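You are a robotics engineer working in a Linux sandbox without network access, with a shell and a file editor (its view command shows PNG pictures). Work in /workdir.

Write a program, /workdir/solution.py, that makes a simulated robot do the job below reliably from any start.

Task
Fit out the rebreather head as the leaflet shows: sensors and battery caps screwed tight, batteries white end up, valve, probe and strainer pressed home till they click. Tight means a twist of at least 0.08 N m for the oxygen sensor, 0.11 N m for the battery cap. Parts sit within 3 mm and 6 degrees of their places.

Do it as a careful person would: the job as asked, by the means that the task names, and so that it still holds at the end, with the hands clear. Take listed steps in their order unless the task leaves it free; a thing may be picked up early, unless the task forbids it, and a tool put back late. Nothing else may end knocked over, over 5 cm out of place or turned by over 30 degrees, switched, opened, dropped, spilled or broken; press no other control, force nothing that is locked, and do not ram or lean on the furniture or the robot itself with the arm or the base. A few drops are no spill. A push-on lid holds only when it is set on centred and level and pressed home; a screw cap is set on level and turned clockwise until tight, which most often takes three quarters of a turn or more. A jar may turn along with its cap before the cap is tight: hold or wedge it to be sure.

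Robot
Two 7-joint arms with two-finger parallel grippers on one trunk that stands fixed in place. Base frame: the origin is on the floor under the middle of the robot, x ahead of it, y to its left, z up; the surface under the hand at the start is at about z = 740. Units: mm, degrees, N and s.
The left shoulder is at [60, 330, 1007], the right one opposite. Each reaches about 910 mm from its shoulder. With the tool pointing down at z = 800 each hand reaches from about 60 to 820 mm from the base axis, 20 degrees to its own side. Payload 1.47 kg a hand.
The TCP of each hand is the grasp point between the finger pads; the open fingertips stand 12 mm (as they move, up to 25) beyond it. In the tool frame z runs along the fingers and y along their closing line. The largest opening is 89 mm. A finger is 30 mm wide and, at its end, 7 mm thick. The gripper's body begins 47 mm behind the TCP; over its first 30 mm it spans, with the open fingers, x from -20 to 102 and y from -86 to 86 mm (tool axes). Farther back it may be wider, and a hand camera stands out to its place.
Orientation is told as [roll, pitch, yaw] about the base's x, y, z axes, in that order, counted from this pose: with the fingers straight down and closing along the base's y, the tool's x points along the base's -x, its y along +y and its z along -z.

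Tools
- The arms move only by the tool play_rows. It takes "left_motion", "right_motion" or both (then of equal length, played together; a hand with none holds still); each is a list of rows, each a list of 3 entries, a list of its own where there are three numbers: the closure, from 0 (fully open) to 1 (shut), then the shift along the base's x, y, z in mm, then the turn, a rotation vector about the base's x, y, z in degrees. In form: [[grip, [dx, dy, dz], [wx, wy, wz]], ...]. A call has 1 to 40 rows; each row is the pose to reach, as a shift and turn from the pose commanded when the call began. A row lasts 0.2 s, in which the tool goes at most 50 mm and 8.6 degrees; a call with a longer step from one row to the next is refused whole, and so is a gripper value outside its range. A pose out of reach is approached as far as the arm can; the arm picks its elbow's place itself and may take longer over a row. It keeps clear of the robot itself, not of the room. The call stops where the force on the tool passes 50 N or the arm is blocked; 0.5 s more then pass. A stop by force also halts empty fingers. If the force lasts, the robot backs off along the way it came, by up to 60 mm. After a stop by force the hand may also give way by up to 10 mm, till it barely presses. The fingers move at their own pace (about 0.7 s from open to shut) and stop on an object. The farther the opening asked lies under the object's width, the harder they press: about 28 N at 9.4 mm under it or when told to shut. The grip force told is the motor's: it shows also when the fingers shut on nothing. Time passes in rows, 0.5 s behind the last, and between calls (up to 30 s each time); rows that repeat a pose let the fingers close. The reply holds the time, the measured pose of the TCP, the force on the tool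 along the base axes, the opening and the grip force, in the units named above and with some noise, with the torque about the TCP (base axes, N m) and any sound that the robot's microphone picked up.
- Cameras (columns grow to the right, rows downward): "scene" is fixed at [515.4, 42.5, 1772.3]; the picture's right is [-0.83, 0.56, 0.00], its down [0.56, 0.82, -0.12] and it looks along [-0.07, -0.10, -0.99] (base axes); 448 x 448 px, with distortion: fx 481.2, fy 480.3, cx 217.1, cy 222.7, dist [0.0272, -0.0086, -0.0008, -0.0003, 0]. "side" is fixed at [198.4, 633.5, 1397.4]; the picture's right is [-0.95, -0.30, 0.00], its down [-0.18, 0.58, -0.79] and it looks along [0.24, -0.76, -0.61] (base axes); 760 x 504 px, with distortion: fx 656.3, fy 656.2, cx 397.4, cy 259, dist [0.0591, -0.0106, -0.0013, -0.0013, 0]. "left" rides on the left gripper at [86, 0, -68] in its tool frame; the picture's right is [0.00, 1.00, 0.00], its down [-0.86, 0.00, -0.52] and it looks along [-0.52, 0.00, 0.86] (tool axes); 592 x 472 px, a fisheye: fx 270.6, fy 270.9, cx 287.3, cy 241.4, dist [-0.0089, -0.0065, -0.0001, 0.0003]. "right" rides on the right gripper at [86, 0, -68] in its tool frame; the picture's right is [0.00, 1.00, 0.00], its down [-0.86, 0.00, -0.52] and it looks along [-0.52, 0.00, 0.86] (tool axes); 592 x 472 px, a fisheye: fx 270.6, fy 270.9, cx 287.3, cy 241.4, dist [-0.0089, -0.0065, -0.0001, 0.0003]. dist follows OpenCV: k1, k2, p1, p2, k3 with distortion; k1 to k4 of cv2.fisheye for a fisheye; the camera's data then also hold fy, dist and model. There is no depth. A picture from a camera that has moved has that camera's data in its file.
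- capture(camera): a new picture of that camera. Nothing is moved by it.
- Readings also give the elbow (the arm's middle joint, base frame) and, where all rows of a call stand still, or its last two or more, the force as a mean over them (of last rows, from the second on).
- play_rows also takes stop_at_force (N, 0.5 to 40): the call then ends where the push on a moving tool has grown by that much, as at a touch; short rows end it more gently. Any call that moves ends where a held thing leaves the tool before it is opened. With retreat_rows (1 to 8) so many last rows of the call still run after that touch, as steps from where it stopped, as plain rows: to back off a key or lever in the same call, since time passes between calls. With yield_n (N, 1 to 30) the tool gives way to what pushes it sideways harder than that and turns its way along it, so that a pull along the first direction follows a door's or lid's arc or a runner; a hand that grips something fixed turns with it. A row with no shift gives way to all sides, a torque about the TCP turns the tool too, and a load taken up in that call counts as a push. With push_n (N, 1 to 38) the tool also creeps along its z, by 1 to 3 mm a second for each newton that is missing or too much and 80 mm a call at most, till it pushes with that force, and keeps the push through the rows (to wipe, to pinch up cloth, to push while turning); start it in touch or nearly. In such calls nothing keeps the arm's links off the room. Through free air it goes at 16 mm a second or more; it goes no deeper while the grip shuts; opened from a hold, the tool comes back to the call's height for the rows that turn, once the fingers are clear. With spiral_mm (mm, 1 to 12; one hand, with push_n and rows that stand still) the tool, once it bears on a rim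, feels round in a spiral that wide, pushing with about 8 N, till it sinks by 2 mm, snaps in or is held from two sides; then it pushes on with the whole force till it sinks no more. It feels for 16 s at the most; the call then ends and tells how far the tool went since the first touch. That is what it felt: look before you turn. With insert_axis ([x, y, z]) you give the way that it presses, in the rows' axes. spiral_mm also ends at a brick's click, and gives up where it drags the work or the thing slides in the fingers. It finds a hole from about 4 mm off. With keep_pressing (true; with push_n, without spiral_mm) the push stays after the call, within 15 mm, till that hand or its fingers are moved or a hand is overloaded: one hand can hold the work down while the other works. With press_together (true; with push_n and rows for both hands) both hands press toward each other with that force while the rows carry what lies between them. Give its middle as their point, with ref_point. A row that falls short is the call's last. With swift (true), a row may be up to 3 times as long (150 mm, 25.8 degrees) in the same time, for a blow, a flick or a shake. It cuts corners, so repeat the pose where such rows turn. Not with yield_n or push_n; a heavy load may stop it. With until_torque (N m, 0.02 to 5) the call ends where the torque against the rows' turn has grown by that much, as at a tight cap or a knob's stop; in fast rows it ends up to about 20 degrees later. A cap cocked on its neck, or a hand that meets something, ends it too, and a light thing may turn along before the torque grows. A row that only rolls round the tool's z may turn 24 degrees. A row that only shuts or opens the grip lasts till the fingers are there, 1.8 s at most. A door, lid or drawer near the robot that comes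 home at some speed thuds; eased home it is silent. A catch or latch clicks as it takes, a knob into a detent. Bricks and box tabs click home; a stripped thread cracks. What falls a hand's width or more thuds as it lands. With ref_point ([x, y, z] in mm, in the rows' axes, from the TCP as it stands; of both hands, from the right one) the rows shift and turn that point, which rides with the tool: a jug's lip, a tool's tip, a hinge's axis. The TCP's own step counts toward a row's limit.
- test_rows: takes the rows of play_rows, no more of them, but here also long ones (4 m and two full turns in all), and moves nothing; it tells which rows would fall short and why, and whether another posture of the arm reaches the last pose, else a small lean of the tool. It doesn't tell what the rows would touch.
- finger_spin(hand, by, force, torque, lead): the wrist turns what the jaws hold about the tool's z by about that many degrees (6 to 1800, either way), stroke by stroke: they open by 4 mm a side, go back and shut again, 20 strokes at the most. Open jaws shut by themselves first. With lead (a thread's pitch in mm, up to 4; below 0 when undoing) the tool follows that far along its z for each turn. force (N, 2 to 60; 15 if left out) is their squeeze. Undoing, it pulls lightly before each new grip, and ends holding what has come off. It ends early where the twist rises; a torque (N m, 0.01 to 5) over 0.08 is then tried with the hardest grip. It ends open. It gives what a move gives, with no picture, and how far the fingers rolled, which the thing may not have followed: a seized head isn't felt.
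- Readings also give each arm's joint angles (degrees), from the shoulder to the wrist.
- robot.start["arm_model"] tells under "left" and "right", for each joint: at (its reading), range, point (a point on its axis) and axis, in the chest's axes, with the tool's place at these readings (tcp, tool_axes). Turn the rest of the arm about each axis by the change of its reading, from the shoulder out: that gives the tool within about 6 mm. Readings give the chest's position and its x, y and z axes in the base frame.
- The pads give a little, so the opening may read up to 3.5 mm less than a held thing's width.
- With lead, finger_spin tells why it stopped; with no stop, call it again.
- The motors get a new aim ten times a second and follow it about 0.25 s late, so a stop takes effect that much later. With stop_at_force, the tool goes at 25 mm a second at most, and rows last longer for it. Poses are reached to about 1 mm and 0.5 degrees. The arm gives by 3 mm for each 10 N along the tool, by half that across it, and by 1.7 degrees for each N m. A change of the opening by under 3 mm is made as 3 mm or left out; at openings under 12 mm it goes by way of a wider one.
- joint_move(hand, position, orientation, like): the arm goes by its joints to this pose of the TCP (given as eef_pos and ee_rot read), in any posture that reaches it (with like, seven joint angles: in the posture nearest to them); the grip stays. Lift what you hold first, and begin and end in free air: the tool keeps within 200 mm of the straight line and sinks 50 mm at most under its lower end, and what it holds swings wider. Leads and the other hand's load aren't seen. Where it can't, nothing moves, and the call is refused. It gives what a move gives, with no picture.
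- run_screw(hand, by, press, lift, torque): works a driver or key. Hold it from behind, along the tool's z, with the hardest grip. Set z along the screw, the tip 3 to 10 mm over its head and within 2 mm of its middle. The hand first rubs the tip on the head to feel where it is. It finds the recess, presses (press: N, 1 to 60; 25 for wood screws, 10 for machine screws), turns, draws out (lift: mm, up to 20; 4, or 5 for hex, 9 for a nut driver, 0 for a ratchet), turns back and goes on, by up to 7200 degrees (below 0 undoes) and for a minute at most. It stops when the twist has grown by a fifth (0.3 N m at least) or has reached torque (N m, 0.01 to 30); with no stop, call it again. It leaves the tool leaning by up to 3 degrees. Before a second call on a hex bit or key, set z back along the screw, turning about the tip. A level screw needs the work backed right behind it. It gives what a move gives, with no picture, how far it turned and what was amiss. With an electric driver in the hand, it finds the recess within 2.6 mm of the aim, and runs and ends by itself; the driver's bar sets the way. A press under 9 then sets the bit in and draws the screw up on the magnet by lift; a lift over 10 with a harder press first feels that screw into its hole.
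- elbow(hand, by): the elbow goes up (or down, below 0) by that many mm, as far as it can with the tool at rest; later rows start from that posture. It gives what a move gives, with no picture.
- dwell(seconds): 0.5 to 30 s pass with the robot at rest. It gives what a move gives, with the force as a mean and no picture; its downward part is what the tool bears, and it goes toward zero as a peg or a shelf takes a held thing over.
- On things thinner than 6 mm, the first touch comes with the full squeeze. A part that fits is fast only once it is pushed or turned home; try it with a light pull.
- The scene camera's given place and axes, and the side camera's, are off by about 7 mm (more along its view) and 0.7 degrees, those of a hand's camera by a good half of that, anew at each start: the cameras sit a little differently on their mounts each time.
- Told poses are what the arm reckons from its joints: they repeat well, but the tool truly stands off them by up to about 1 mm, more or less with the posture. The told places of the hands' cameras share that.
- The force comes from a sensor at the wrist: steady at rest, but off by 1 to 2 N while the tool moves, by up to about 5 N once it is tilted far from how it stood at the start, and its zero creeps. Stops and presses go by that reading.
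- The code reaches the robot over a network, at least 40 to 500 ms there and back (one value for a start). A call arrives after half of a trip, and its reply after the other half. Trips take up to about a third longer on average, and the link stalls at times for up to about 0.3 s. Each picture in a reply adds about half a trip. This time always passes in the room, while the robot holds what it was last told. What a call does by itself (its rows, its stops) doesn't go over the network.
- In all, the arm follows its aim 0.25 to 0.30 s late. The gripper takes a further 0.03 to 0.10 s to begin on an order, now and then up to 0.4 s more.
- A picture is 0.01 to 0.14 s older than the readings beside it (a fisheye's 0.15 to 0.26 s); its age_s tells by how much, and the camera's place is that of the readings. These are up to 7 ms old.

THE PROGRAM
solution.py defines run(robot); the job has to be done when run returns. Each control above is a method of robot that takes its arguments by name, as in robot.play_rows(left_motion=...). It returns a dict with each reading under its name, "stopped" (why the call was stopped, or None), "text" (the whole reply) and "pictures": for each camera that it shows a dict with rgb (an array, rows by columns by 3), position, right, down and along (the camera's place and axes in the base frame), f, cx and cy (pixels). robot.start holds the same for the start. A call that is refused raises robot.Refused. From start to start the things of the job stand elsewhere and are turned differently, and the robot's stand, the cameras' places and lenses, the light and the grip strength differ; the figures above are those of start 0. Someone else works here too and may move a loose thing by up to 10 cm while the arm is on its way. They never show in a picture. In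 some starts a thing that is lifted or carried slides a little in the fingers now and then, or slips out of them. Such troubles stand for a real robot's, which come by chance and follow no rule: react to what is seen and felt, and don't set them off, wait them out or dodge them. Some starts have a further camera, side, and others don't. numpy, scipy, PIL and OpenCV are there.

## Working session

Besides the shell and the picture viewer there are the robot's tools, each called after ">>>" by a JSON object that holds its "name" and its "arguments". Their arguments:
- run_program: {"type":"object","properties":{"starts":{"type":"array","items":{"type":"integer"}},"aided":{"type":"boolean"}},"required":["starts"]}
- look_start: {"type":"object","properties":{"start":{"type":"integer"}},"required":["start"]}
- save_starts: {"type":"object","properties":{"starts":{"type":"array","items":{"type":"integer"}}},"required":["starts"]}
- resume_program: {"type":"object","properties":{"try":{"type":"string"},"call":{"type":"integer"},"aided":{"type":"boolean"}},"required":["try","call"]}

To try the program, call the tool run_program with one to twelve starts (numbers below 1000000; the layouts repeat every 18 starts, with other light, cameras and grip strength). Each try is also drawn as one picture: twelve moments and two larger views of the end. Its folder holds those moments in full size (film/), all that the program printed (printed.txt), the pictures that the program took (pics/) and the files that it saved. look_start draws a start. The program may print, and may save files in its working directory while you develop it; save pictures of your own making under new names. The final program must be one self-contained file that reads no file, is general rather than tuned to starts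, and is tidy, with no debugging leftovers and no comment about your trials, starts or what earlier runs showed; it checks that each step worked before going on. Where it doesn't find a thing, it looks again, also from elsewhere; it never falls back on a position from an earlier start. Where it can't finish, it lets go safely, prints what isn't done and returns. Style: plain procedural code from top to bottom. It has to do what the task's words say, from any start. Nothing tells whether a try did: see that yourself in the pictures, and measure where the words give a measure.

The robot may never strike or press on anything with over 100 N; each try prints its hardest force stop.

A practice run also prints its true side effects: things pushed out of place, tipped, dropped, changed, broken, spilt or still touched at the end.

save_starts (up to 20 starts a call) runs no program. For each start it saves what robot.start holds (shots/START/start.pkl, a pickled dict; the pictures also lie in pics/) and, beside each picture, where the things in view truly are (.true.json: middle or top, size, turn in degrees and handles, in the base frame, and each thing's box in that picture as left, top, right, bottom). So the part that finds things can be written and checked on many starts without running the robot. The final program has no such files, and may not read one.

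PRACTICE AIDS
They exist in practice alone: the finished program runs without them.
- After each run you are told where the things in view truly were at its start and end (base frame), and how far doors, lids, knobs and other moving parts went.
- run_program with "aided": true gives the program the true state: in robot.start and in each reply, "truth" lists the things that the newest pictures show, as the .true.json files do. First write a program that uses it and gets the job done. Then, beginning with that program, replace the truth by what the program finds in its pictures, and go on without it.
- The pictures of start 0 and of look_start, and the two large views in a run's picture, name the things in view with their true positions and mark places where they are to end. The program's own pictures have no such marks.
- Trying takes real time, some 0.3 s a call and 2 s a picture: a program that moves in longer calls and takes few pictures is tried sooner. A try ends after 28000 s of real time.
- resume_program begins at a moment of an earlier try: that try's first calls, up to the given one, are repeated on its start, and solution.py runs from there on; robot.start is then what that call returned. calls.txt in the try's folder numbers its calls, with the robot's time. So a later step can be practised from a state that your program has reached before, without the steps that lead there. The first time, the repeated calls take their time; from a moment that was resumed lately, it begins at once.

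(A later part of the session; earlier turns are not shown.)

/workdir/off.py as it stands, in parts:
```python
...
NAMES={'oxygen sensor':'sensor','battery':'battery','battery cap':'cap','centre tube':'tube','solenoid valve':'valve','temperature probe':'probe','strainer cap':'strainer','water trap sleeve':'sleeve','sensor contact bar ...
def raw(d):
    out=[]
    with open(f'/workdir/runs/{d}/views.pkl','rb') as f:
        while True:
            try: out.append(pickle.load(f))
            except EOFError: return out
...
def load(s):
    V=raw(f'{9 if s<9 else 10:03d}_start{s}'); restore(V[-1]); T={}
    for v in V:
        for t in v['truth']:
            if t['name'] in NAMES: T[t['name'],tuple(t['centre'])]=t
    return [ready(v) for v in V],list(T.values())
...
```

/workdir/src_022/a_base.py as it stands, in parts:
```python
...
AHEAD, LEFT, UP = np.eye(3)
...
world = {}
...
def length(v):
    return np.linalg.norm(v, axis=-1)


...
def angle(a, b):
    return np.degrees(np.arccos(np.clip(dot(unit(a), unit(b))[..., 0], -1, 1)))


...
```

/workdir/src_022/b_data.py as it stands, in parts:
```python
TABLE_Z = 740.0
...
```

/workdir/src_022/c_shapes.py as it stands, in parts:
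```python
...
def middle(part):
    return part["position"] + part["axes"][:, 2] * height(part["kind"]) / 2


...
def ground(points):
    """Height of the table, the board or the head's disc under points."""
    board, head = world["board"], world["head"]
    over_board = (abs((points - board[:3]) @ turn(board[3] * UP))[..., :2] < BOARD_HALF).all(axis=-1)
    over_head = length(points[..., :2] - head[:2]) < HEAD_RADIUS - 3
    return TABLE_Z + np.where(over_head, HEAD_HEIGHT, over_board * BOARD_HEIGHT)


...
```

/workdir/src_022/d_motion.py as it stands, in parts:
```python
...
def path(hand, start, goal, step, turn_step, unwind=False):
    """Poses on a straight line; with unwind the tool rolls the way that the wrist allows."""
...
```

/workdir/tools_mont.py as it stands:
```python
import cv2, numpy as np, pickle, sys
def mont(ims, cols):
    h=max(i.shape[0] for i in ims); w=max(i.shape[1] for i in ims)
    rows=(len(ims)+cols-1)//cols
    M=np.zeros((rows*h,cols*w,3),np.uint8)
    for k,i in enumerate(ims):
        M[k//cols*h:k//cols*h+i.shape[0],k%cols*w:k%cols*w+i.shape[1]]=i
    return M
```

```bash
cd /workdir && cat src/c_shapes.py; cat src/g_parts.py
```

```text
# Shapes of the parts, the head and the hand


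def height(kind):
    return 2 * BAR_HALF[2] if kind == "bar" else STACKS[kind][-1][1]


def middle(part):
    return part["position"] + part["axes"][:, 2] * height(part["kind"]) / 2


def end_for_end(part):
    return dict(part, position=2 * middle(part) - part["position"], axes=part["axes"] * [1, -1, -1])


def in_base(part, position, axes):
    """A part given in some frame, brought out of it."""
    return dict(part, position=position + axes @ part["position"], axes=axes @ part["axes"])


def in_frame(part, position, axes):
    return dict(part, position=(part["position"] - position) @ axes, axes=axes.T @ part["axes"])


def at_place(place, level):
    """The part of a place with its foot at a height over the table."""
    kind, socket = PLACES[place][:2]
    head = world["head"]
    return dict(kind=kind, position=standing([*SOCKETS[socket][:2], level], head), axes=turn(head[3] * UP))


def fitted_parts():
    return [at_place(place, level) for place, level in world["fitted"].items()]


def held_parts():
    return [in_base(part, *tool(hand)) for hand, part in world["held"].items()]


def stack_skin(stack, bores, step):
    """Patches of a stack's surface, as rows of point, normal, area and colour."""
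    rows = []
    radii = [bores[0]] + [section[2] for section in stack] + [bores[1]]
    for i, (low, high, radius, colour) in enumerate(stack):
        bands = spread(low, high, step)
        rings = [(z, radius, 0, (high - low) / len(bands)) for z in bands]
        for z, inner, facing in ((low, radii[i], -1), (high, radii[i + 2], 1)):
            if inner < radius - 1:
                bands = spread(inner, radius, step)
                rings += [(z, r, facing, (radius - inner) / len(bands)) for r in bands]
        for z, r, facing, breadth in rings:
            spokes = heading(spread(0, 360, min(np.degrees(step / r), 60)) + 7 * z)
            area = 2 * np.pi * r * breadth / len(spokes)
            rows += [(r * s + z * UP, facing * UP if facing else s, area, colour) for s in spokes]
    return rows


@functools.cache
def skin(kind, step=7.0):
    """Points, normals, areas and colours of a part's surface in its own frame."""
    if kind != "bar":
        rows = stack_skin(STACKS[kind], BORES.get(kind, (0, 0)), step)
    else:
        rows = []
        for i, sign in itertools.product(range(3), (-1, 1)):
            spans = [[sign * h] if j == i else spread(-h, h, step) for j, h in enumerate(BAR_HALF)]
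            rows += [(p + BAR_HALF[2] * UP, sign * np.eye(3)[i], step**2, "green") for p in grid(*spans)]
    return [np.array(column) for column in zip(*rows)]


@functools.cache
def cylinder_shell(low, high, radius):
    """Points close together on the wall and the top of a cylinder."""
    rings = [(z, radius) for z in marks(low, high, 5)] + [(high, r) for r in np.arange(radius - 6, 0, -6)]
    return np.concatenate([r * heading(spread(0, 360, min(230 / r, 60))) + z * UP for z, r in rings])


def box_shell(low, high, step):
    points = grid(*(marks(a, b, step) for a, b in zip(low, high)))
    return points[(np.isclose(points, low) | np.isclose(points, high)).any(axis=1)]


def shell(part):
    """Points close together on a part's surface."""
    if part["kind"] == "bar":
        points = box_shell(-BAR_HALF, BAR_HALF, 4) + BAR_HALF[2] * UP
    else:
        points = np.concatenate([cylinder_shell(*section[:3]) for section in STACKS[part["kind"]]])
    return placed(points, part["position"], part["axes"])


def solids(parts, head=True):
    """The given parts and the head as stacks of cylinders, each with its pose."""
    found = []
    for part in parts:
        if part["kind"] == "bar":
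            lengthwise = frame(part["axes"][:, 1], part["axes"][:, 0])
            found += [([(-70, 70, 7)], middle(part) + x * part["axes"][:, 0], lengthwise) for x in (-6, 6)]
        else:
            found.append((STACKS[part["kind"]], part["position"], part["axes"]))
    if head:
        found.append(([(BOARD_HEIGHT, HEAD_HEIGHT, HEAD_RADIUS)], world["head"][:3], np.eye(3)))
        for name, (x, y, top, outer, _) in SOCKETS.items():
            stack = [(HEAD_HEIGHT, top, outer)] + [(HEAD_HEIGHT, top - 11, 15)] * ("battery" in name)
            found.append((stack, standing([x, y, 0], world["head"]), np.eye(3)))
    return found


def distance_to(bodies, points):
    """Distance of points from the nearest of some solids; 0 inside."""
    nearest = np.full(points.shape[:-1], np.inf)
    for stack, position, axes in bodies:
        local = (points - position) @ axes
        for low, high, radius, *_ in stack:
            along = np.maximum(abs(local[..., 2] - (low + high) / 2) - (high - low) / 2, 0)
            nearest = np.minimum(nearest, np.hypot(np.maximum(length(local[..., :2]) - radius, 0), along))
    return nearest


def pierce(stack, eye, points, shrink=0.0):
    """How far along the rays from eye to points each cylinder of a stack is met; inf if it isn't."""
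    low, high, radius = (np.array([section[:3] for section in stack]) + np.array([1, -1, -1]) * shrink).T
    rays = (points - eye + 1e-9)[:, None]
    a, b = np.sum(rays[..., :2] ** 2, axis=-1), rays[..., :2] @ eye[:2]
    square = b * b - a * (eye[:2] @ eye[:2] - radius**2)
    root, ends = np.sqrt(abs(square)), np.stack([low - eye[2], high - eye[2]])[:, None] / rays[..., 2]
    enter = np.maximum((-b - root) / a, ends.min(axis=0))
    leave = np.minimum((-b + root) / a, ends.max(axis=0))
    return np.where((square > 0) & (enter < leave) & (leave > 0), enter, np.inf)


def ground(points):
    """Height of the table, the board or the head's disc under points."""
    board, head = world["board"], world["head"]
    over_board = (abs((points - board[:3]) @ turn(board[3] * UP))[..., :2] < BOARD_HALF).all(axis=-1)
    over_head = length(points[..., :2] - head[:2]) < HEAD_RADIUS - 3
    return TABLE_Z + np.where(over_head, HEAD_HEIGHT, over_board * BOARD_HEIGHT)


@functools.cache
def rims(kind):
    """The circular edges of a round part: points, tangents, outward directions, and which are bores."""
    stack, rows = STACKS[kind], []
    for i, (low, high, radius, _) in enumerate(stack):
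        for z, facing in ((low, -1), (high, 1)):
            step = radius - (stack[i + facing][2] if 0 <= i + facing < len(stack) else 0)
            for s in heading(spread(0, 360, 140 / radius)) if step >= 0 else ():
                rounding = 0.25 * (step > 1) * (s + facing * UP)
                rows.append((radius * s + z * UP - rounding, np.cross(UP, s), s + facing * UP, 0))
    for radius, z, facing in zip(BORES.get(kind, ()), (0, height(kind)), (-1, 1)):
        for s in heading(spread(0, 360, 10)) if radius else ():
            rows.append((radius * s + z * UP, np.cross(UP, s), -s, facing))
    return [np.array(column) for column in zip(*rows)]


def stack_outline(kind, eye):
    """Edges of a round part seen from eye: points, tangents, outward directions, colours in and out."""
    stack = STACKS[kind]
    points, tangents, outward, bore = rims(kind)
    facing = bore * (eye[2] - points[:, 2]) >= 0
    pieces = [(points[facing], tangents[facing], outward[facing])]
    bearing, distance = np.degrees(np.arctan2(eye[1], eye[0])), length(eye[:2])
    for low, high, radius, _ in stack:
        if distance > 1.5 * radius:
            for s in heading(bearing + np.degrees(np.arccos(radius / distance)) * np.array([-1, 1])):
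                line = radius * s + spread(low + 0.5, high - 0.5, 2.5)[:, None] * UP
                pieces.append((line, 0 * line + UP, 0 * line + s))
    points, tangents, outward = (np.concatenate(column) for column in zip(*pieces))
    beside = unit(np.cross(points - eye, tangents))
    beside *= np.sign(dot(beside, outward))
    colours = np.array([section[3] for section in stack] + [""])
    hits = [pierce(stack, eye, points + shift * beside) for shift in (-0.9, 0.9)]
    inside, outside = (colours[np.where(np.isinf(t.min(axis=1)), -1, t.argmin(axis=1))] for t in hits)
    keep = (pierce(stack, eye, points, 0.5).min(axis=1) > 1) & (inside != "")
    return points[keep], tangents[keep], beside[keep], inside[keep], outside[keep]


def bar_outline(eye):
    """The same for the contact bar: its box against the background, and its eyelets."""
    rows, centre, axes = [], BAR_HALF[2] * UP, np.eye(3)
    for i, p, q in itertools.product(range(3), (-1, 1), (-1, 1)):
        a, b = p * axes[i - 1], q * axes[i - 2]
        if sum(normal @ (eye - centre) > abs(normal) @ BAR_HALF for normal in (a, b)) == 1:
            line = centre + (a + b) * BAR_HALF + spread(-BAR_HALF[i], BAR_HALF[i], 3)[:, None] * axes[i]
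            rows += [(point, axes[i], a + b, "green", "") for point in line]
    for y, s in itertools.product((-56, 0, 56), heading(spread(0, 360, 20))):
        rows.append((2 * centre + y * LEFT + 7 * s, np.cross(UP, s), -s, "green", "brass"))
    return [np.array(column) for column in zip(*rows)]


def outline(part, eye):
    kind, position, axes = part["kind"], part["position"], part["axes"]
    eye = (eye - position) @ axes
    points, tangents, outward, *colours = bar_outline(eye) if kind == "bar" else stack_outline(kind, eye)
    return placed(points, position, axes), tangents @ axes.T, outward @ axes.T, *colours


def fingertip(opening):
    """How far the fingertips stand beyond the TCP."""
    return np.sqrt(55**2 - (opening / 2 - 8.95) ** 2) - 30


def hand_boxes(opening):
    """The hand as boxes in the tool frame: their low and their high corners."""
    half, tip = opening / 2, fingertip(opening)
    finger = [
        ((-15.5, half, tip - 10), (15.5, half + 7.5, tip)),
        ((-15.5, half, tip - 45), (15.5, half + 12.5, tip - 10)),
        ((-14, half, tip - 70), (14, half + 22, tip - 45)),
        ((-8, half, tip - 95), (8, 59 + 0.305 * opening, tip - 57)),
    ]
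    mirrored = [((a[0], -b[1], a[2]), (b[0], -a[1], b[2])) for a, b in finger]
    body = [
        ((-29, -53, -100), (29, 53, -46)),
        ((-42, -56, -160), (42, 56, -97)),
        ((-66, -24, -122), (-29, 24, -76)),
        ((68, -19, -103), (112, 19, -61)),
        ((39, -12, -129), (84, 12, -81)),
        ((-54, -54, -290), (54, 54, -160)),
    ]
    boxes = np.array(finger + mirrored + body, float)
    return boxes[:, 0], boxes[:, 1]


@functools.cache
def hand_shell(opening):
    return np.concatenate([box_shell(low, high, 5 if high[2] > -10 else 16) for low, high in zip(*hand_boxes(opening))])


def clearance(points, poses, opening):
    """The least distance, up to 15 mm, between points and a hand at some poses."""
    low, high = hand_boxes(opening)
    local = np.concatenate([(points - position) @ axes for position, axes in poses])
    local = local[(local[:, 2] < high[0, 2] + 15) & (abs(local[:, 1]) < high[3, 1] + 15) & (abs(local[:, 0]) < 127)]
    gaps = np.maximum(np.maximum(low - local[:, None], local[:, None] - high), 0)
    return np.sqrt(np.einsum("ijk,ijk->ij", gaps, gaps).min(initial=15**2))


def leaflet_shell():
    """Points on the leaflet and on the sides of its stand."""
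    foot = grid([0], marks(-LEAFLET_HALF, LEAFLET_HALF, 10), [0])
    sheet = foot + marks(0, LEAFLET_LENGTH, 10)[:, None, None] * LEAFLET_SLOPE
    edges = grid(marks(0, 190, 10), (-LEAFLET_HALF, LEAFLET_HALF), marks(0, 260, 10))
    edges = edges[edges[:, 2] < edges[:, 0] * LEAFLET_SLOPE[2] / LEAFLET_SLOPE[0]]
    return standing(np.vstack([sheet.reshape(-1, 3), edges]), world["leaflet"]) - 3 * AHEAD


def obstacles(around, spare=None, radius=200):
    """Points on everything near a spot, except on one part."""
    parts = world["loose"] + fitted_parts()
    clouds = [shell(part) for part in parts if spare is None or (part["position"] != spare["position"]).any()]
    clouds += [cylinder_shell(*section) + position for stack, position, _ in solids([]) for section in stack]
    for x, y, top, size in HOLDERS:
        clouds.append(standing(cylinder_shell(0, top, size) + [x, y, BOARD_HEIGHT], world["board"]))
    floor = np.vstack([grid(*[marks(-span, span, span / 11)] * 2, [0]) for span in (44, 130)]) + around
    floor[:, 2] = ground(floor) - 2
    points = np.concatenate(clouds + [floor, leaflet_shell()])
    return points[length((points - around)[:, :2]) < radius]
# Finding the parts


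def colour_scores(views, kind, positions, axes):
    """For many poses of a part: the share of its outside that has the right colour, and how much that covers."""
    points, normals, areas, colours = skin(kind)
    points, normals = placed(points, positions, axes), normals @ np.swapaxes(axes, -1, -2)
    groups = (colours[:, None] == np.unique(colours)).astype(float)
    areas = areas / np.sqrt(groups @ (areas @ groups)) * np.where(np.isin(colours, ("white", "steel")), 0.3, 1)
    shown, matched = 0, 0
    for view in views:
        weights = np.maximum(dot(normals, unit(view["eye"] - points))[..., 0], 0) * areas
        shown += weights.sum(axis=1)
        matched += np.sum(weights * colour_match(view, colours, np.swapaxes(project(view, points), 0, 1)).T, axis=1)
    return matched / shown, (matched - 0.45 * shown) / (0.55 * len(views) * areas.sum() / 4)


def fit(part, views, bodies, reaches=(5, 4, 3, 2, 2), leeway=(20, 20, 20, 30, 30, 30), basis=np.eye(3), pivot=None):
    """Fits a part's pose to its edges. Leeway is the expected error in mm and degrees along basis."""
    part, moved, leeway = dict(part), np.zeros(6), np.array(leeway, float)
    centre = middle(part) if pivot is None else pivot
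    for reach in reaches:
        pieces = [outline_errors(view, part, bodies, reach) for view in views]
        points, errors, slopes, found = (np.concatenate(column) for column in zip(*pieces))
        weight = trust(errors, found, reach)
        rows = np.hstack([slopes @ basis, np.radians(np.cross(points - centre, slopes)) @ basis]) * weight[:, None]
        change = solve([rows, np.diag(1 / leeway)], [errors * weight, -moved / leeway])
        moved += change
        rotation, shift = turn(basis @ change[3:]), basis @ change[:3]
        part["position"] = centre + shift + rotation @ (part["position"] - centre)
        part["axes"], centre = rotation @ part["axes"], centre + shift
    part["edges"] = agreement(errors, found)
    part["colour"] = colour_scores(views, part["kind"], part["position"][None], part["axes"][None])[0][0]
    return part


def gap_under(part):
    points = shell(part)
    return (points[:, 2] - ground(points)).min()


def on_ground(part):
    """A part that is seen just over the ground, or in it, is put onto it. The sleeve's ends are alike."""
    if part["kind"] == "sleeve" and part["axes"][2, 2] < 0:
        part = end_for_end(part)
    gap = gap_under(part)
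    return dict(part, position=part["position"] - gap * UP * (abs(gap) < 3.5))


def refine(part, views, bodies):
    """Fits a loose part to close views; one that nearly stands or lies level is taken to do so if that fits."""
    seen = fit(part, views, bodies, (7, 5, 3, 2, 2))
    axis = seen["axes"][:, 2]
    level = np.sign(axis[2]) * UP if abs(axis[2]) > 0.7 else unit(across(axis, UP))
    if angle(axis, level) < 10:
        axes = turn(swing(axis, level)) @ seen["axes"]
        settled = dict(seen, position=middle(seen) - level * height(part["kind"]) / 2, axes=axes)
        settled = fit(settled, views, bodies, (2, 2), (5, 5, 5, 0.05, 0.05, 30))
        seen = settled if settled["edges"] > seen["edges"] - 0.04 else seen
    return on_ground(seen)


def merit(part):
    return part["colour"] + part["edges"]


def likelihood(part):
    """The merit of a fit, less a doubt if the part is upside down or off the ground."""
    afloat = np.clip(abs(gap_under(part)) / 5 - 0.8, 0, 1) * (part["kind"] != "bar")
    return merit(part) - 0.08 * (part["axes"][2, 2] < -0.7) - 0.15 * afloat


def behind_leaflet(eye, points):
    spot = world["leaflet"]
    eye, points = ((p - spot[:3]) @ turn(spot[3] * UP) @ frame(LEAFLET_SLOPE, AHEAD) for p in (eye, points))
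    crossing = eye + (points - eye) * (eye[0] / (eye[0] - points[:, :1]))
    return (points[:, 0] > -4) & (abs(crossing[:, 1]) < LEAFLET_HALF + 4) & (crossing[:, 2] < LEAFLET_LENGTH + 4)


def best_views(views, point, bodies, count):
    """Near views that show the space around a point from different sides."""
    around = point + np.vstack([np.zeros(3), 14 * heading(spread(0, 360, 60))]) + 8 * UP
    around = around[distance_to(bodies, around) > 0]
    wide = point + 36 * heading(spread(0, 360, 45))
    good, chosen = [], []
    for view in views:
        if visible(view, wide).all() and not behind_leaflet(view["eye"], point[None]).any():
            if visible(view, around, bodies).sum() > 0.7 * len(around):
                good.append(view)
    sights = np.reshape([view["eye"] - point for view in good], (-1, 3))
    costs = length(sights)
    for _ in range(min(count, len(good))):
        best = costs.argmin()
        chosen.append(good[best])
        costs += 5 * np.maximum(30 - angle(sights, sights[best]), 0)
        costs[best] = np.inf
    return chosen


def work_space(breadth):
    """A grid of points over the part of the table where things can lie."""
    points = standing(grid(marks(-250, 330, 5), marks(-breadth, breadth, 5), [5, 15, 28, 44]), world["board"])
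    points[:, 2] += ground(points) - TABLE_Z
    local = (points - world["leaflet"][:3]) @ turn(world["leaflet"][3] * UP)
    in_leaflet = (abs(local[:, 1]) < LEAFLET_HALF + 4) & (local @ np.cross(LEFT, LEAFLET_SLOPE) > -4)
    return points[~in_leaflet]


def unexplained(view, bodies):
    """Which pixels of a view show neither its own hand nor one of some solids."""
    mask = np.zeros(view["image"].shape[:2], np.float32)
    cv2.circle(mask, (round(view["cx"]), round(view["cy"])), round(view["f"] * 1.03), 1, -1)
    shapes = [placed(box_shell(low, high, 50), *view["tool"]) for low, high in zip(*boxes_in_view(view))]
    for stack, position, axes in bodies:
        shapes += [placed(cylinder_shell(*section[:3]), position, axes) for section in stack]
    for points in shapes:
        cv2.fillConvexPoly(mask, cv2.convexHull(project(view, points).round().astype(np.int32)), 0)
    return cv2.erode(mask, np.ones((3, 3)))


def seeds(views, colour, points, bodies):
    """Points at which several views show a patch of a colour, the surest and nearest to the board first."""
    votes, counts = 0, 0
    for view in views:
        mask = unexplained(view, bodies)
        match = colour_map(view, colour) / np.float32(64)
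        patches = cv2.blur(match * mask, (5, 5)) * np.clip(2 - 4 * cv2.blur(match, (91, 91)), 0, 1)
        both = sample(np.dstack([patches, mask]), project(view, points))
        votes, counts = votes + both[:, 0], counts + both[:, 1]
    agreed = votes / (counts + 1.5)
    points, agreed = points[agreed > 0.2], agreed[agreed > 0.2]
    beyond = length(np.maximum(abs(points - world["board"][:3])[:, :2] - BOARD_HALF, 0))
    points, found = points[np.argsort(np.minimum(beyond, 100) / 300 - agreed)], []
    while len(points) and len(found) < 14:
        found.append(points[0])
        points = points[length(points[:, :2] - points[0, :2]) > 28]
    return found


def rough_poses(views, kind, seed, level):
    """Resting poses of a part that explain the colours, with the point at a level over its foot near a seed."""
    random = np.random.default_rng(0)
    if kind == "bar":
        axes = turn((world["head"][3] + np.arange(-90, 90, 15))[:, None] * UP)
    else:
        leaning = [heading(spread(0, 360, 45)) + slope * UP for slope in (-0.55, 0.55)]
        axes = frame(np.vstack([UP, -UP, heading(spread(0, 360, 22.5)), *leaning]), [0.6, 0.7, 0.4])
    keys = np.tile(seed, (len(axes), 1))
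    for shift, lean, tries, keep in ((10, 0, 32, 12), (7, 10, 32, 9), (4, 10, 32, 7), (2.5, 6, 24, 6), (1.5, 3, 24, 5)):
        noise = (random.normal(size=(2, len(axes), tries, 3)) * (np.arange(tries) > 0)[:, None]).reshape(2, -1, 3)
        axes = turn(lean * noise[0] * ([0, 0, 1] if kind == "bar" else 1)) @ np.repeat(axes, tries, axis=0)
        keys = np.repeat(keys, tries, axis=0) + shift * noise[1] * [1, 1, 0]
        points = placed(skin(kind)[0], keys - level * axes[..., 2], axes)
        keys[:, 2] -= (points[..., 2] - ground(points)).min(axis=1) - 11 * (kind == "bar")
        tilts = angle(axes[..., 2], UP)
        scores = colour_scores(views, kind, keys - level * axes[..., 2], axes)[1]
        scores -= 0.003 * abs((tilts + 45) % 90 - 45) + 0.1 * (tilts > 135)
        tops = tries * np.arange(len(scores) // tries) + scores.reshape(-1, tries).argmax(axis=1)
        best = []
        for i in tops[np.argsort(-scores[tops])]:
            if len(best) < keep and all(angle(axes[i, :, 2], axes[j, :, 2]) > 30 or kind == "bar" for j in best):
                best.append(i)
        keys, axes, scores = keys[best], axes[best], scores[best]
    good = scores > max(-0.12, scores[0] - 0.4)
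    return [dict(kind=kind, position=k - level * a[:, 2], axes=a) for k, a in zip(keys[good], axes[good])]


def best_fit(guesses, views, bodies):
    """The best of some guesses at a part after fitting; it may leave its resting pose if that fits better."""
    fits = [fit(part, views, bodies, (4, 3, 2), (4, 4, 2, 3, 3, 10)) for part in guesses]
    for count in (2, 1, 1):
        fits = sorted(fits, key=likelihood, reverse=True)[:count]
        fits += [fit(part, views, bodies, (5, 4, 3, 2, 2)) for part in fits]
    return max(fits, key=likelihood, default=None)


def plausible(part):
    return part is not None and part["edges"] > 0.42 and part["colour"] > 0.42 and merit(part) > 1.1


def missing(kind):
    """How many parts of a kind are neither in place, nor in a hand, nor found."""
    open_places = [place for place in PLACES if PLACES[place][0] == kind and place not in world["fitted"]]
    return len(open_places) - sum(part["kind"] == kind for part in [*world["held"].values(), *world["loose"]])


def select(candidates):
    """The best candidates that don't overlap, no more of a kind than are missing."""
    chosen = []
    for part in sorted(candidates, key=merit, reverse=True):
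        wanted = sum(p["kind"] == part["kind"] for p in chosen) < missing(part["kind"])
        if wanted and distance_to(solids(chosen, head=False), middle(part)) > 4:
            chosen.append(part)
    return chosen


def find_parts(views, colour, points, others):
    """The loose parts that a colour gives away. They are sought on the head last."""
    kinds = {kind: level for kind, level in KEY_COLOURS[colour].items() if missing(kind) > 0}
    found, bodies, count = [], solids(others), sum(map(missing, kinds))
    for on_head in (False, True):
        if len(select(found)) >= count:
            break
        for seed in seeds(views, colour, points, solids(others, head=not on_head)):
            sure = [part for part in select(found) if merit(part) > 1.5]
            near = best_views(views, seed, bodies, 4)
            if len(sure) < count and len(near) > 1 and distance_to(solids(sure, head=False), seed) > 8:
                fits = [best_fit(rough_poses(near[:3], kind, seed, kinds[kind]), near, bodies) for kind in kinds]
                found += [part for part in fits if plausible(part) and distance_to(bodies, middle(part)) > 4]
    return [on_ground(part) for part in select(found)]


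def find_loose_parts(views, breadth=480):
    """Adds the missing parts that lie within some breadth to either side of the board's middle."""
    points = work_space(breadth)
    for colour in KEY_COLOURS:
        world["loose"] += find_parts(views, colour, points, world["loose"] + fitted_parts())
```

```bash
cd /workdir && cat > u57.py <<'P'
exec(open('/workdir/off.py').read())
# tracks of loose parts: report those that creep
import collections
out={}
for d in sorted(glob.glob('runs/01[78]_*')+glob.glob('runs/020_*')):
    V=raw(os.path.basename(d)); tracks=[]
    for i,v in enumerate(V):
        for t in v['truth']:
            if t['name'] not in NAMES: continue
            k=NAMES[t['name']]; c=np.array(t['centre'])
            if c[2]>797: continue
            same=[tr for tr in tracks if tr[0]==k and length(tr[1][-1][1]-c)<30]
            if same: min(same,key=lambda tr:length(tr[1][-1][1]-c))[1].append((v['time'],c,t.get('tilt',0)))
            else: tracks.append((k,[(v['time'],c,t.get('tilt',0))]))
    s=int(d.split('start')[1]); out[d]=tracks
    for k,tr in tracks:
        P=np.array([c for _,c,_ in tr])
        if length(P-P[0]).max()>2.5:
            ch=[0]+[i for i in range(1,len(P)) if length(P[i]-P[i-1])>0.9]
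            print(d[5:],'L%d'%(s%18),k,' '.join('t%.0f(%.0f,%.0f,%.0f|%d)'%(tr[i][0],*P[i],tr[i][2]) for i in ch[:9]))
pickle.dump(out,open('tracks.pkl','wb'))
P
timeout 570 python3 u57.py
```

```text
017_start25 L7 tube t4(706,195,791|0) t382(729,214,791|0) t403(728,212,791|0) t621(729,212,791|0) t693(728,212,791|0) t764(729,212,791|0) t1084(728,212,791|0)
017_start35 L17 sensor t4(499,64,759|116) t227(496,73,759|111) t261(495,72,758|110)
017_start37 L1 valve t4(597,-114,763|90) t554(600,-113,764|90)
018_start58 L4 sensor t4(476,-21,766|90) t457(497,-30,766|90)
018_start59 L5 sensor t4(506,-60,766|90) t469(495,-70,765|90)
018_start62 L8 tube t4(445,12,791|0) t892(445,20,791|0)
018_start64 L10 valve t4(628,-205,763|90) t152(631,-201,764|90)
018_start71 L17 sensor t4(499,64,759|116) t237(496,73,759|111) t452(496,73,758|110)
018_start71 L17 cap t1110(544,-30,765|180) t1218(544,-11,765|180) t1367(543,-12,765|180)
018_start71 L17 cap t1260(552,-40,765|180) t1471(543,-31,765|180)
020_start146 L2 cap t4(678,-289,765|0) t798(663,-288,768|90)
020_start149 L5 sensor t4(506,-60,766|90) t451(494,-68,765|90)
020_start154 L10 valve t4(628,-205,763|90) t114(631,-201,764|90)
020_start161 L17 sensor t4(499,64,759|116) t306(496,73,759|111)
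020_start161 L17 sensor t114(673,108,766|90) t524(674,102,766|90)
020_start179 L17 sensor t4(499,64,759|116) t235(496,73,759|111) t276(495,72,758|109)
```

```bash
cd /workdir && python3 - <<'P'
exec(open('/workdir/off.py').read())
W=pickle.load(open('real_worlds.pkl','rb'))
print(type(W), list(W)[:20] if isinstance(W,dict) else len(W))
for s,w in (W.items() if isinstance(W,dict) else enumerate(W)):
    w=w if isinstance(w,dict) else w[0]
    world.clear(); world.update(w)
    for p in w['loose']:
        t=angle(p['axes'][:,2],UP); m=middle(p)
        off=ground(m[None])[0]==TABLE_Z
        if abs((t+45)%90-45)>3 or off: print(s,p['kind'],m,'rel',(m-w['board'][:3])[:2],'tilt %.0f'%t,'axis',p['axes'][:,2].round(2).tolist(),'off board' if off else '')
P
cat mt.py; cat mock.py; cat u55.py
```

```text
<class 'dict'> [3, 4, 5, 6, 8, 10, 12, 16, 0, 1, 7, 9, 14, 17, 2, 11, 13, 15]
3 cap [395.9  17.9 756.6] rel [-158.4   96.9] tilt 92 axis [1.0, 0.02, -0.03] off board
3 battery [ 379.4 -328.2  749.1] rel [-175.  -249.1] tilt 89 axis [-1.0, -0.0, 0.01] off board
4 bar [589.8 215.3 768.5] rel [-15. 195.] tilt 4 axis [-0.07, 0.0, 1.0] 
4 probe [ 407.7 -150.2  748. ] rel [-197.1 -170.6] tilt 91 axis [0.11, -0.99, -0.02] off board
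5 sensor [890.3 173.8 754.8] rel [285.9 253. ] tilt 89 axis [0.02, 1.0, 0.01] off board
5 strainer [ 749.9 -362.7  754.1] rel [ 145.6 -283.5] tilt 18 axis [0.22, -0.21, 0.95] off board
5 battery [ 433.2 -200.5  751. ] rel [-171.1 -121.3] tilt 90 axis [-1.0, 0.04, -0.01] off board
6 bar [589.4  66.1 767.8] rel [-14.9 195.2] tilt 5 axis [0.08, -0.0, 1.0] 
6 sensor [479.5 151.8 765.5] rel [-124.8  280.9] tilt 91 axis [-0.27, 0.96, -0.01] off board
6 battery [ 549.1 -441.7  750.2] rel [ -55.2 -312.6] tilt 91 axis [0.01, -1.0, -0.02] off board
6 tube [725.4 238.4 758.9] rel [121.  367.5] tilt 96 axis [0.0, 0.99, -0.1] off board
8 bar [539.9 164.8 768.4] rel [-14.7 194.3] tilt 3 axis [-0.06, 0.01, 1.0] 
8 battery [383.7 -40.9 750.8] rel [-170.9  -11.4] tilt 90 axis [-1.0, 0.01, -0.01] off board
10 bar [540.  214.6 767.9] rel [-14.1 194.9] tilt 4 axis [-0.08, 0.01, 1.0] 
10 cap [ 723.5 -232.3  757.3] rel [ 169.5 -252.1] tilt 94 axis [-0.99, -0.1, -0.07] off board
12 sensor [434.2   8.8 754.9] rel [-170.2   41.7] tilt 89 axis [0.06, -1.0, 0.02] off board
12 battery [432.1 121.2 751.5] rel [-172.3  154.1] tilt 90 axis [-1.0, 0.03, -0.0] off board
12 battery [ 427.9 -249.1  753.3] rel [-176.5 -216.2] tilt 103 axis [-0.97, -0.08, -0.22] off board
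12 valve [ 566.6 -419.8  754.3] rel [ -37.9 -386.9] tilt 92 axis [1.0, -0.0, -0.03] off board
16 sleeve [480.3 216.5 764.5] rel [-73.8 296.1] tilt 17 axis [0.0, 0.29, 0.96] off board
16 sensor [401.4  31.4 759.6] rel [-152.7  111. ] tilt 119 axis [-0.86, -0.16, -0.48] off board
16 tube [663.8 272.8 759. ] rel [109.7 352.5] tilt 95 axis [0.13, 0.99, -0.09] off board
0 cap [ 382.8 -144.4  766.1] rel [-122.1 -115.2] tilt 4 axis [0.06, 0.03, 1.0] 
1 bar [540.4 215.1 768.9] rel [-14.3 195. ] tilt 3 axis [-0.06, 0.0, 1.0] 
1 strainer [ 407.2 -268.4  754.1] rel [-147.5 -288.4] tilt 19 axis [-0.23, -0.22, 0.95] off board
1 battery [ 465.9 -304.1  748.9] rel [ -88.8 -324.1] tilt 90 axis [-0.01, -1.0, 0.0] off board
1 tube [672.4 375.6 759. ] rel [117.7 355.6] tilt 95 axis [-0.01, 1.0, -0.09] off board
7 sensor [485.5 -76.7 754.6] rel [-168.4  -47.3] tilt 90 axis [-0.5, 0.86, -0.0] off board
9 cap [ 545.6 -383.4  756.9] rel [ -58.1 -303.6] tilt 93 axis [-0.02, 1.0, -0.05] off board
9 cap [ 440.9 -279.3  757.2] rel [-162.8 -199.6] tilt 94 axis [1.0, 0.07, -0.07] off board
9 sensor [448.6 140.5 759.8] rel [-155.1  220.2] tilt 70 axis [0.84, 0.42, 0.35] off board
9 sensor [491.8 230.3 754.6] rel [-111.9  310.1] tilt 90 axis [-0.59, -0.81, 0.01] off board
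9 sensor [446.  -20.5 754.6] rel [-157.7   59.2] tilt 90 axis [0.22, 0.98, 0.01] off board
9 strainer [459.7  23.8 757.5] rel [-144.   103.5] tilt 32 axis [-0.53, 0.01, 0.85] off board
9 battery [ 704.  -392.4  749. ] rel [ 100.3 -312.7] tilt 90 axis [0.0, -1.0, -0.0] off board
9 valve [ 427.6 -178.5  752.5] rel [-176.2  -98.8] tilt 91 axis [0.85, 0.52, -0.01] off board
14 cap [ 577.5 -435.8  756.5] rel [  72.8 -306.4] tilt 91 axis [-0.22, 0.98, -0.02] off board
14 sensor [599.9 187.4 754.9] rel [ 95.2 316.8] tilt 89 axis [-1.0, 0.05, 0.02] off board
17 cap [ 485.7 -148.   757.3] rel [-169.   -68.6] tilt 94 axis [1.0, 0.05, -0.08] off board
17 sensor [500.2  64.2 759.5] rel [-154.5  143.7] tilt 115 axis [-0.84, -0.33, -0.43] off board
2 strainer [ 459.2 -349.1  757.3] rel [-144.9 -220.3] tilt 31 axis [-0.51, 0.02, 0.86] off board
2 battery [ 433.3 -262.4  749.8] rel [-170.9 -133.6] tilt 90 axis [-1.0, -0.09, 0.0] off board
2 tube [818.2 113.1 759.1] rel [214.1 241.8] tilt 95 axis [1.0, -0.0, -0.09] off board
11 bar [539.5 215.6 767.6] rel [-14.3 195.2] tilt 3 axis [-0.06, 0.0, 1.0] 
11 sensor [500.2 325.  756.7] rel [-53.6 304.6] tilt 94 axis [-0.31, 0.95, -0.08] off board
11 tube [637.3 380.1 759.1] rel [ 83.4 359.7] tilt 95 axis [0.03, 1.0, -0.09] off board
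13 sensor [310.9  45.2 754.7] rel [-191.8   25.3] tilt 91 axis [0.76, -0.65, -0.02] off board
13 strainer [ 651.1 -232.2  756.3] rel [ 148.4 -252.2] tilt 28 axis [0.46, 0.0, 0.89] off board
15 sensor [432.1 174.1 766.3] rel [-71.9 152.9] tilt 94 axis [0.4, -0.91, -0.08] 
15 sensor [635.  302.9 765.5] rel [131.  281.6] tilt 91 axis [0.08, 1.0, -0.01] off board
15 sensor [342.6 171.5 754.7] rel [-161.4  150.3] tilt 92 axis [0.13, -0.99, -0.03] off board
15 battery [ 410.6 -300.5  749.4] rel [ -93.4 -321.8] tilt 91 axis [-0.03, -1.0, -0.01] off board
"""mock test of the whole flow with stub vision and collision checks"""
import os; os.environ['OMP_NUM_THREADS']=os.environ['OPENBLAS_NUM_THREADS']='1'
exec(open('/workdir/off.py').read())
from mock import Mock
from multiprocessing import Pool
import traceback,io,contextlib
W=pickle.load(open('worlds.pkl','rb')); W.update(pickle.load(open('rworlds.pkl','rb')))
G=globals()
for n in (0,1,2,3,4,5,6,7,8,11,12,13):
    w=W[200+n]=pickle.loads(pickle.dumps(W[n])); w['skip']=6
    w['loose']=[end_for_end(p) if p['kind'] in('cap','strainer','battery','tube') and p['axes'][2,2]>.98 else p for p in w['loose'] if p['kind'] not in('sensor','bar','valve','probe')]
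    w['fitted']={p:PLACES[p][4] for p in list(PLACES)[:6]}
    w=W[300+n]=pickle.loads(pickle.dumps(W[n])); world.clear(); world.update(w); w['skip']=11; L=[]
    for p in w['loose']:
        if p['kind'] in('sleeve','strainer'):
            ax=frame(heading(n*47.),UP); q=dict(p,axes=ax,position=middle(p)-ax[:,2]*height(p['kind'])/2); s=shell(q); q['position']=q['position']-UP*(s[:,2]-ground(s)).min(); L.append(q)
    w['loose']=L; w['fitted']={p:PLACES[p][4] for p in list(PLACES)[:11]}

look=lambda hand:None
track_head=lambda v:None
follow_side_hold=lambda h,v:None
follow_top_hold=lambda v:None
fit=lambda p,*a,**k:dict(p,edges=1,colour=1)
rough_poses=lambda *a:[]
best_fit=lambda *a:None
clear_views=lambda v,p:v
wrong_way_round=lambda *a:False
seen_in_place=lambda *a:True
clicked=lambda:True
survey=lambda p:None
ST={}
def stack(): return [f.name for f in traceback.extract_stack() if f.filename.startswith('/workdir/src')]
_close=close_on
def close_on(hand,hold,pose):
    ST['closing']=(hand,hold['width']); _close(hand,hold,pose); ST['closing']=None
_set_in=set_in
def set_in(hand,place):
    ST['place']=place; _set_in(hand,place); ST['place']=None
def wrap(n):
    f=G[n]
    def g(*a):
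        print(n,[x for x in a if isinstance(x,str)],end='; '); return f(*a)
    G[n]=g
for n in('rearrange','put_down','reset_posture'): wrap(n)
def hook(s,h,k):
    w=s.r[h+'_gripper_width']
    if h in world['held']: w=max(w,world['held'][h]['width'])
    if ST.get('closing') and ST['closing'][0]==h: w=max(w,ST['closing'][1])
    s.r[h+'_gripper_width']=w
    stop=False
    if k.get('stop_at_force') and h in world['held']:
        part=in_base(world['held'][h],s.P[h],s.R[h])
        d=(world['head'][2]+PLACES[ST['place']][3]-part['position'][2]) if ST.get('place') else 751-shell(part)[:,2].min()
        if d>0: s.P[h]=s.P[h]+d*UP; s.r['stopped']='force'; stop=True
    st=arm_strain(h,s.P[h],s.R[h])
    if st[0]>651 or abs(st[1])>170 or st[2]<20: ST['msgs'].setdefault(('reach',h,tuple(stack()[2:-2])),np.round(st).tolist())
    if (k.get('swift') or not k.get('stop_at_force')) and not k.get('push_n'):
        pts=obstacles(s.P[h],radius=260)
        c=clearance(pts,[(s.P[h],s.R[h])],w) if w>5 else 15
        if c<(4 if k.get('swift') else 1) and 'close_on' not in stack(): ST['msgs'].setdefault(('near',h,tuple(stack()[2:-2])),(round(c,1),s.P[h].round().tolist()))
        o=other(h); c=clearance(placed(hand_shell(round(s.r[o+'_gripper_width'])),s.P[o],s.R[o]),[(s.P[h],s.R[h])],w)
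        if c<(14 if k.get('swift') else 1): ST['msgs'].setdefault(('hands',h,tuple(stack()[2:-2])),(round(c,1),s.P[h].round().tolist()))
    return stop
def one(n):
    out=io.StringIO(); ST.clear(); ST['msgs']={}; t=time.time()
    with contextlib.redirect_stdout(out):
        r=Mock(n if n<100 else n%9); r.G=G; r.hook=hook; world.clear(); world.update(pickle.loads(pickle.dumps(W[n]))); world['robot']=r; world['commanded']={}; world['turned']=dict.fromkeys(PLACES,0); world['reading']=r.reply()
        try:
            for place in list(PLACES)[world.get('skip',0):]:
                try: fill(place)
                except Setback as e: print('SETBACK',place,e,end='; '); world['held'].clear(); world['fitted'][place]=PLACES[place][4]
            for hand in HANDS: travel({hand:rest_pose(hand)})
        except Exception: print(traceback.format_exc()[-700:])
    return '%d sim %.0f cpu %.0f: %s\n'%(n,r.r['time'],time.time()-t,out.getvalue())+''.join('     %s %s\n'%kv for kv in ST['msgs'].items())
with Pool(2) as P:
    for x in P.imap(one,eval(sys.argv[1])): print(x,end='',flush=True)
"""kinematic mock: checks rows, tracks poses"""
import pickle,numpy as np
from scipy.spatial.transform import Rotation as Ro
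D=np.diag([-1.,1,-1])
class Mock:
    class Refused(Exception): pass
    def __init__(s,n):
        s.start=pickle.load(open(f'/workdir/shots/{n}/start.pkl','rb')); s.r={k:v for k,v in s.start.items() if k not in('pictures','arm_model')}; s.r['text']=''
        s.P={h:np.array(s.r[h+'_eef_pos']) for h in('left','right')}; s.R={h:Ro.from_euler('xyz',s.r[h+'_ee_rot'],degrees=True).as_matrix()@D for h in s.P}
        s.hook=None; s.G=None
    def reply(s):
        s.r=dict(s.r)
        for h in s.P:
            s.r[h+'_eef_pos']=s.P[h].round(2).tolist(); s.r[h+'_ee_rot']=Ro.from_matrix(s.R[h]@D).as_euler('xyz',degrees=True).round(2).tolist()
            j=list(s.r[h+'_joint angles']); j[2]=0; j[6]=float(s.G['joint_senses'](h)[1]*s.G['arm_strain'](h,s.P[h],s.R[h])[1]); s.r[h+'_joint angles']=j
        return dict(s.r)
    def play_rows(s,**k):
        s.r['stopped']=None; s.r['text']=''; f=3 if k.get('swift') else 1
        for h in s.P:
            rows=k.get(h+'_motion')
            if not rows: continue
            assert 1<=len(rows)<=40
            p0,R0=s.P[h],s.R[h]
            for g,d,w in rows:
                p=p0+d; R=Ro.from_rotvec(w,degrees=True).as_matrix()@R0
                assert np.linalg.norm(p-s.P[h])<=50*f and np.degrees(Ro.from_matrix(R@s.R[h].T).magnitude())<=8.6*f,(p-s.P[h],np.degrees(Ro.from_matrix(R@s.R[h].T).magnitude()))
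                s.P[h],s.R[h]=p,R; s.r[h+'_gripper_width']=88.8*(1-g)
                if s.hook and s.hook(s,h,k): break
        s.r['time']+=0.7+0.2*len(k.get('left_motion') or k.get('right_motion'))
        return s.reply()
    def capture(s,camera): return dict(s.r,pictures=s.start['pictures'])
    def dwell(s,seconds): return s.reply()
    def finger_spin(s,**k): s.r['stopped']='the twist at the wrist rose to the torque asked for'; s.r['time']+=85; return dict(s.reply(),**{'fingers rolled':1040.})
    def joint_move(s,**k): raise s.Refused()
    def elbow(s,**k): return s.reply()
import os; os.environ['OMP_NUM_THREADS']=os.environ['OPENBLAS_NUM_THREADS']='1'
exec(open('/workdir/off.py').read())
from multiprocessing import Pool
W=pickle.load(open('rworlds.pkl','rb'))
STAGE=dict(sensor=2,valve=4,probe=5,battery=7,cap=9,tube=10,sleeve=11,strainer=12)
def setup(kind,hx,hy,r,az,yaw,stage=None,lie=True):
    world.clear(); world.update(pickle.loads(pickle.dumps(W[100]))); h=np.array([hx,hy,740,0.])
    world.update(head=h,board=h-[25,0,0,0],leaflet=h+[163,0,0,0],failed=[],held={})
    world['fitted']={p:PLACES[p][4] for p in list(PLACES)[:STAGE[kind] if stage is None else stage]}
    ax=frame(heading(az+yaw),UP) if lie else np.eye(3); p=dict(kind=kind,position=h[:3]+r*heading(az)-ax[:,2]*height(kind)/2,axes=ax)
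    s=shell(p); p['position'][2]-=(s[:,2]-np.minimum(ground(s),751)).min(); world['loose']=[p]
    o=obstacles(middle(p),p); o=o[o[:,2]>751.5]
    return p if distance_to(solids([p],head=False),o).min()>.5 else None
def ok(p): return min(best_grasp(h,p,carrying_holds(p['kind']))[0] for h in HANDS)<np.inf
def row(a):
    kind,r,yaw,stage=a; s=''
    for az in range(30,331,15):
        p=setup(kind,630,-55,r,az,yaw,stage); s+=' ' if p is None else '.' if ok(p) else 'X'
    return '%s r%d yaw%4d stage %s |%s|'%(kind,r,yaw,stage,s)
if __name__=='__main__':
    with Pool(2) as P:
        for x in P.imap(row,eval(sys.argv[1])): print(x,flush=True)
```

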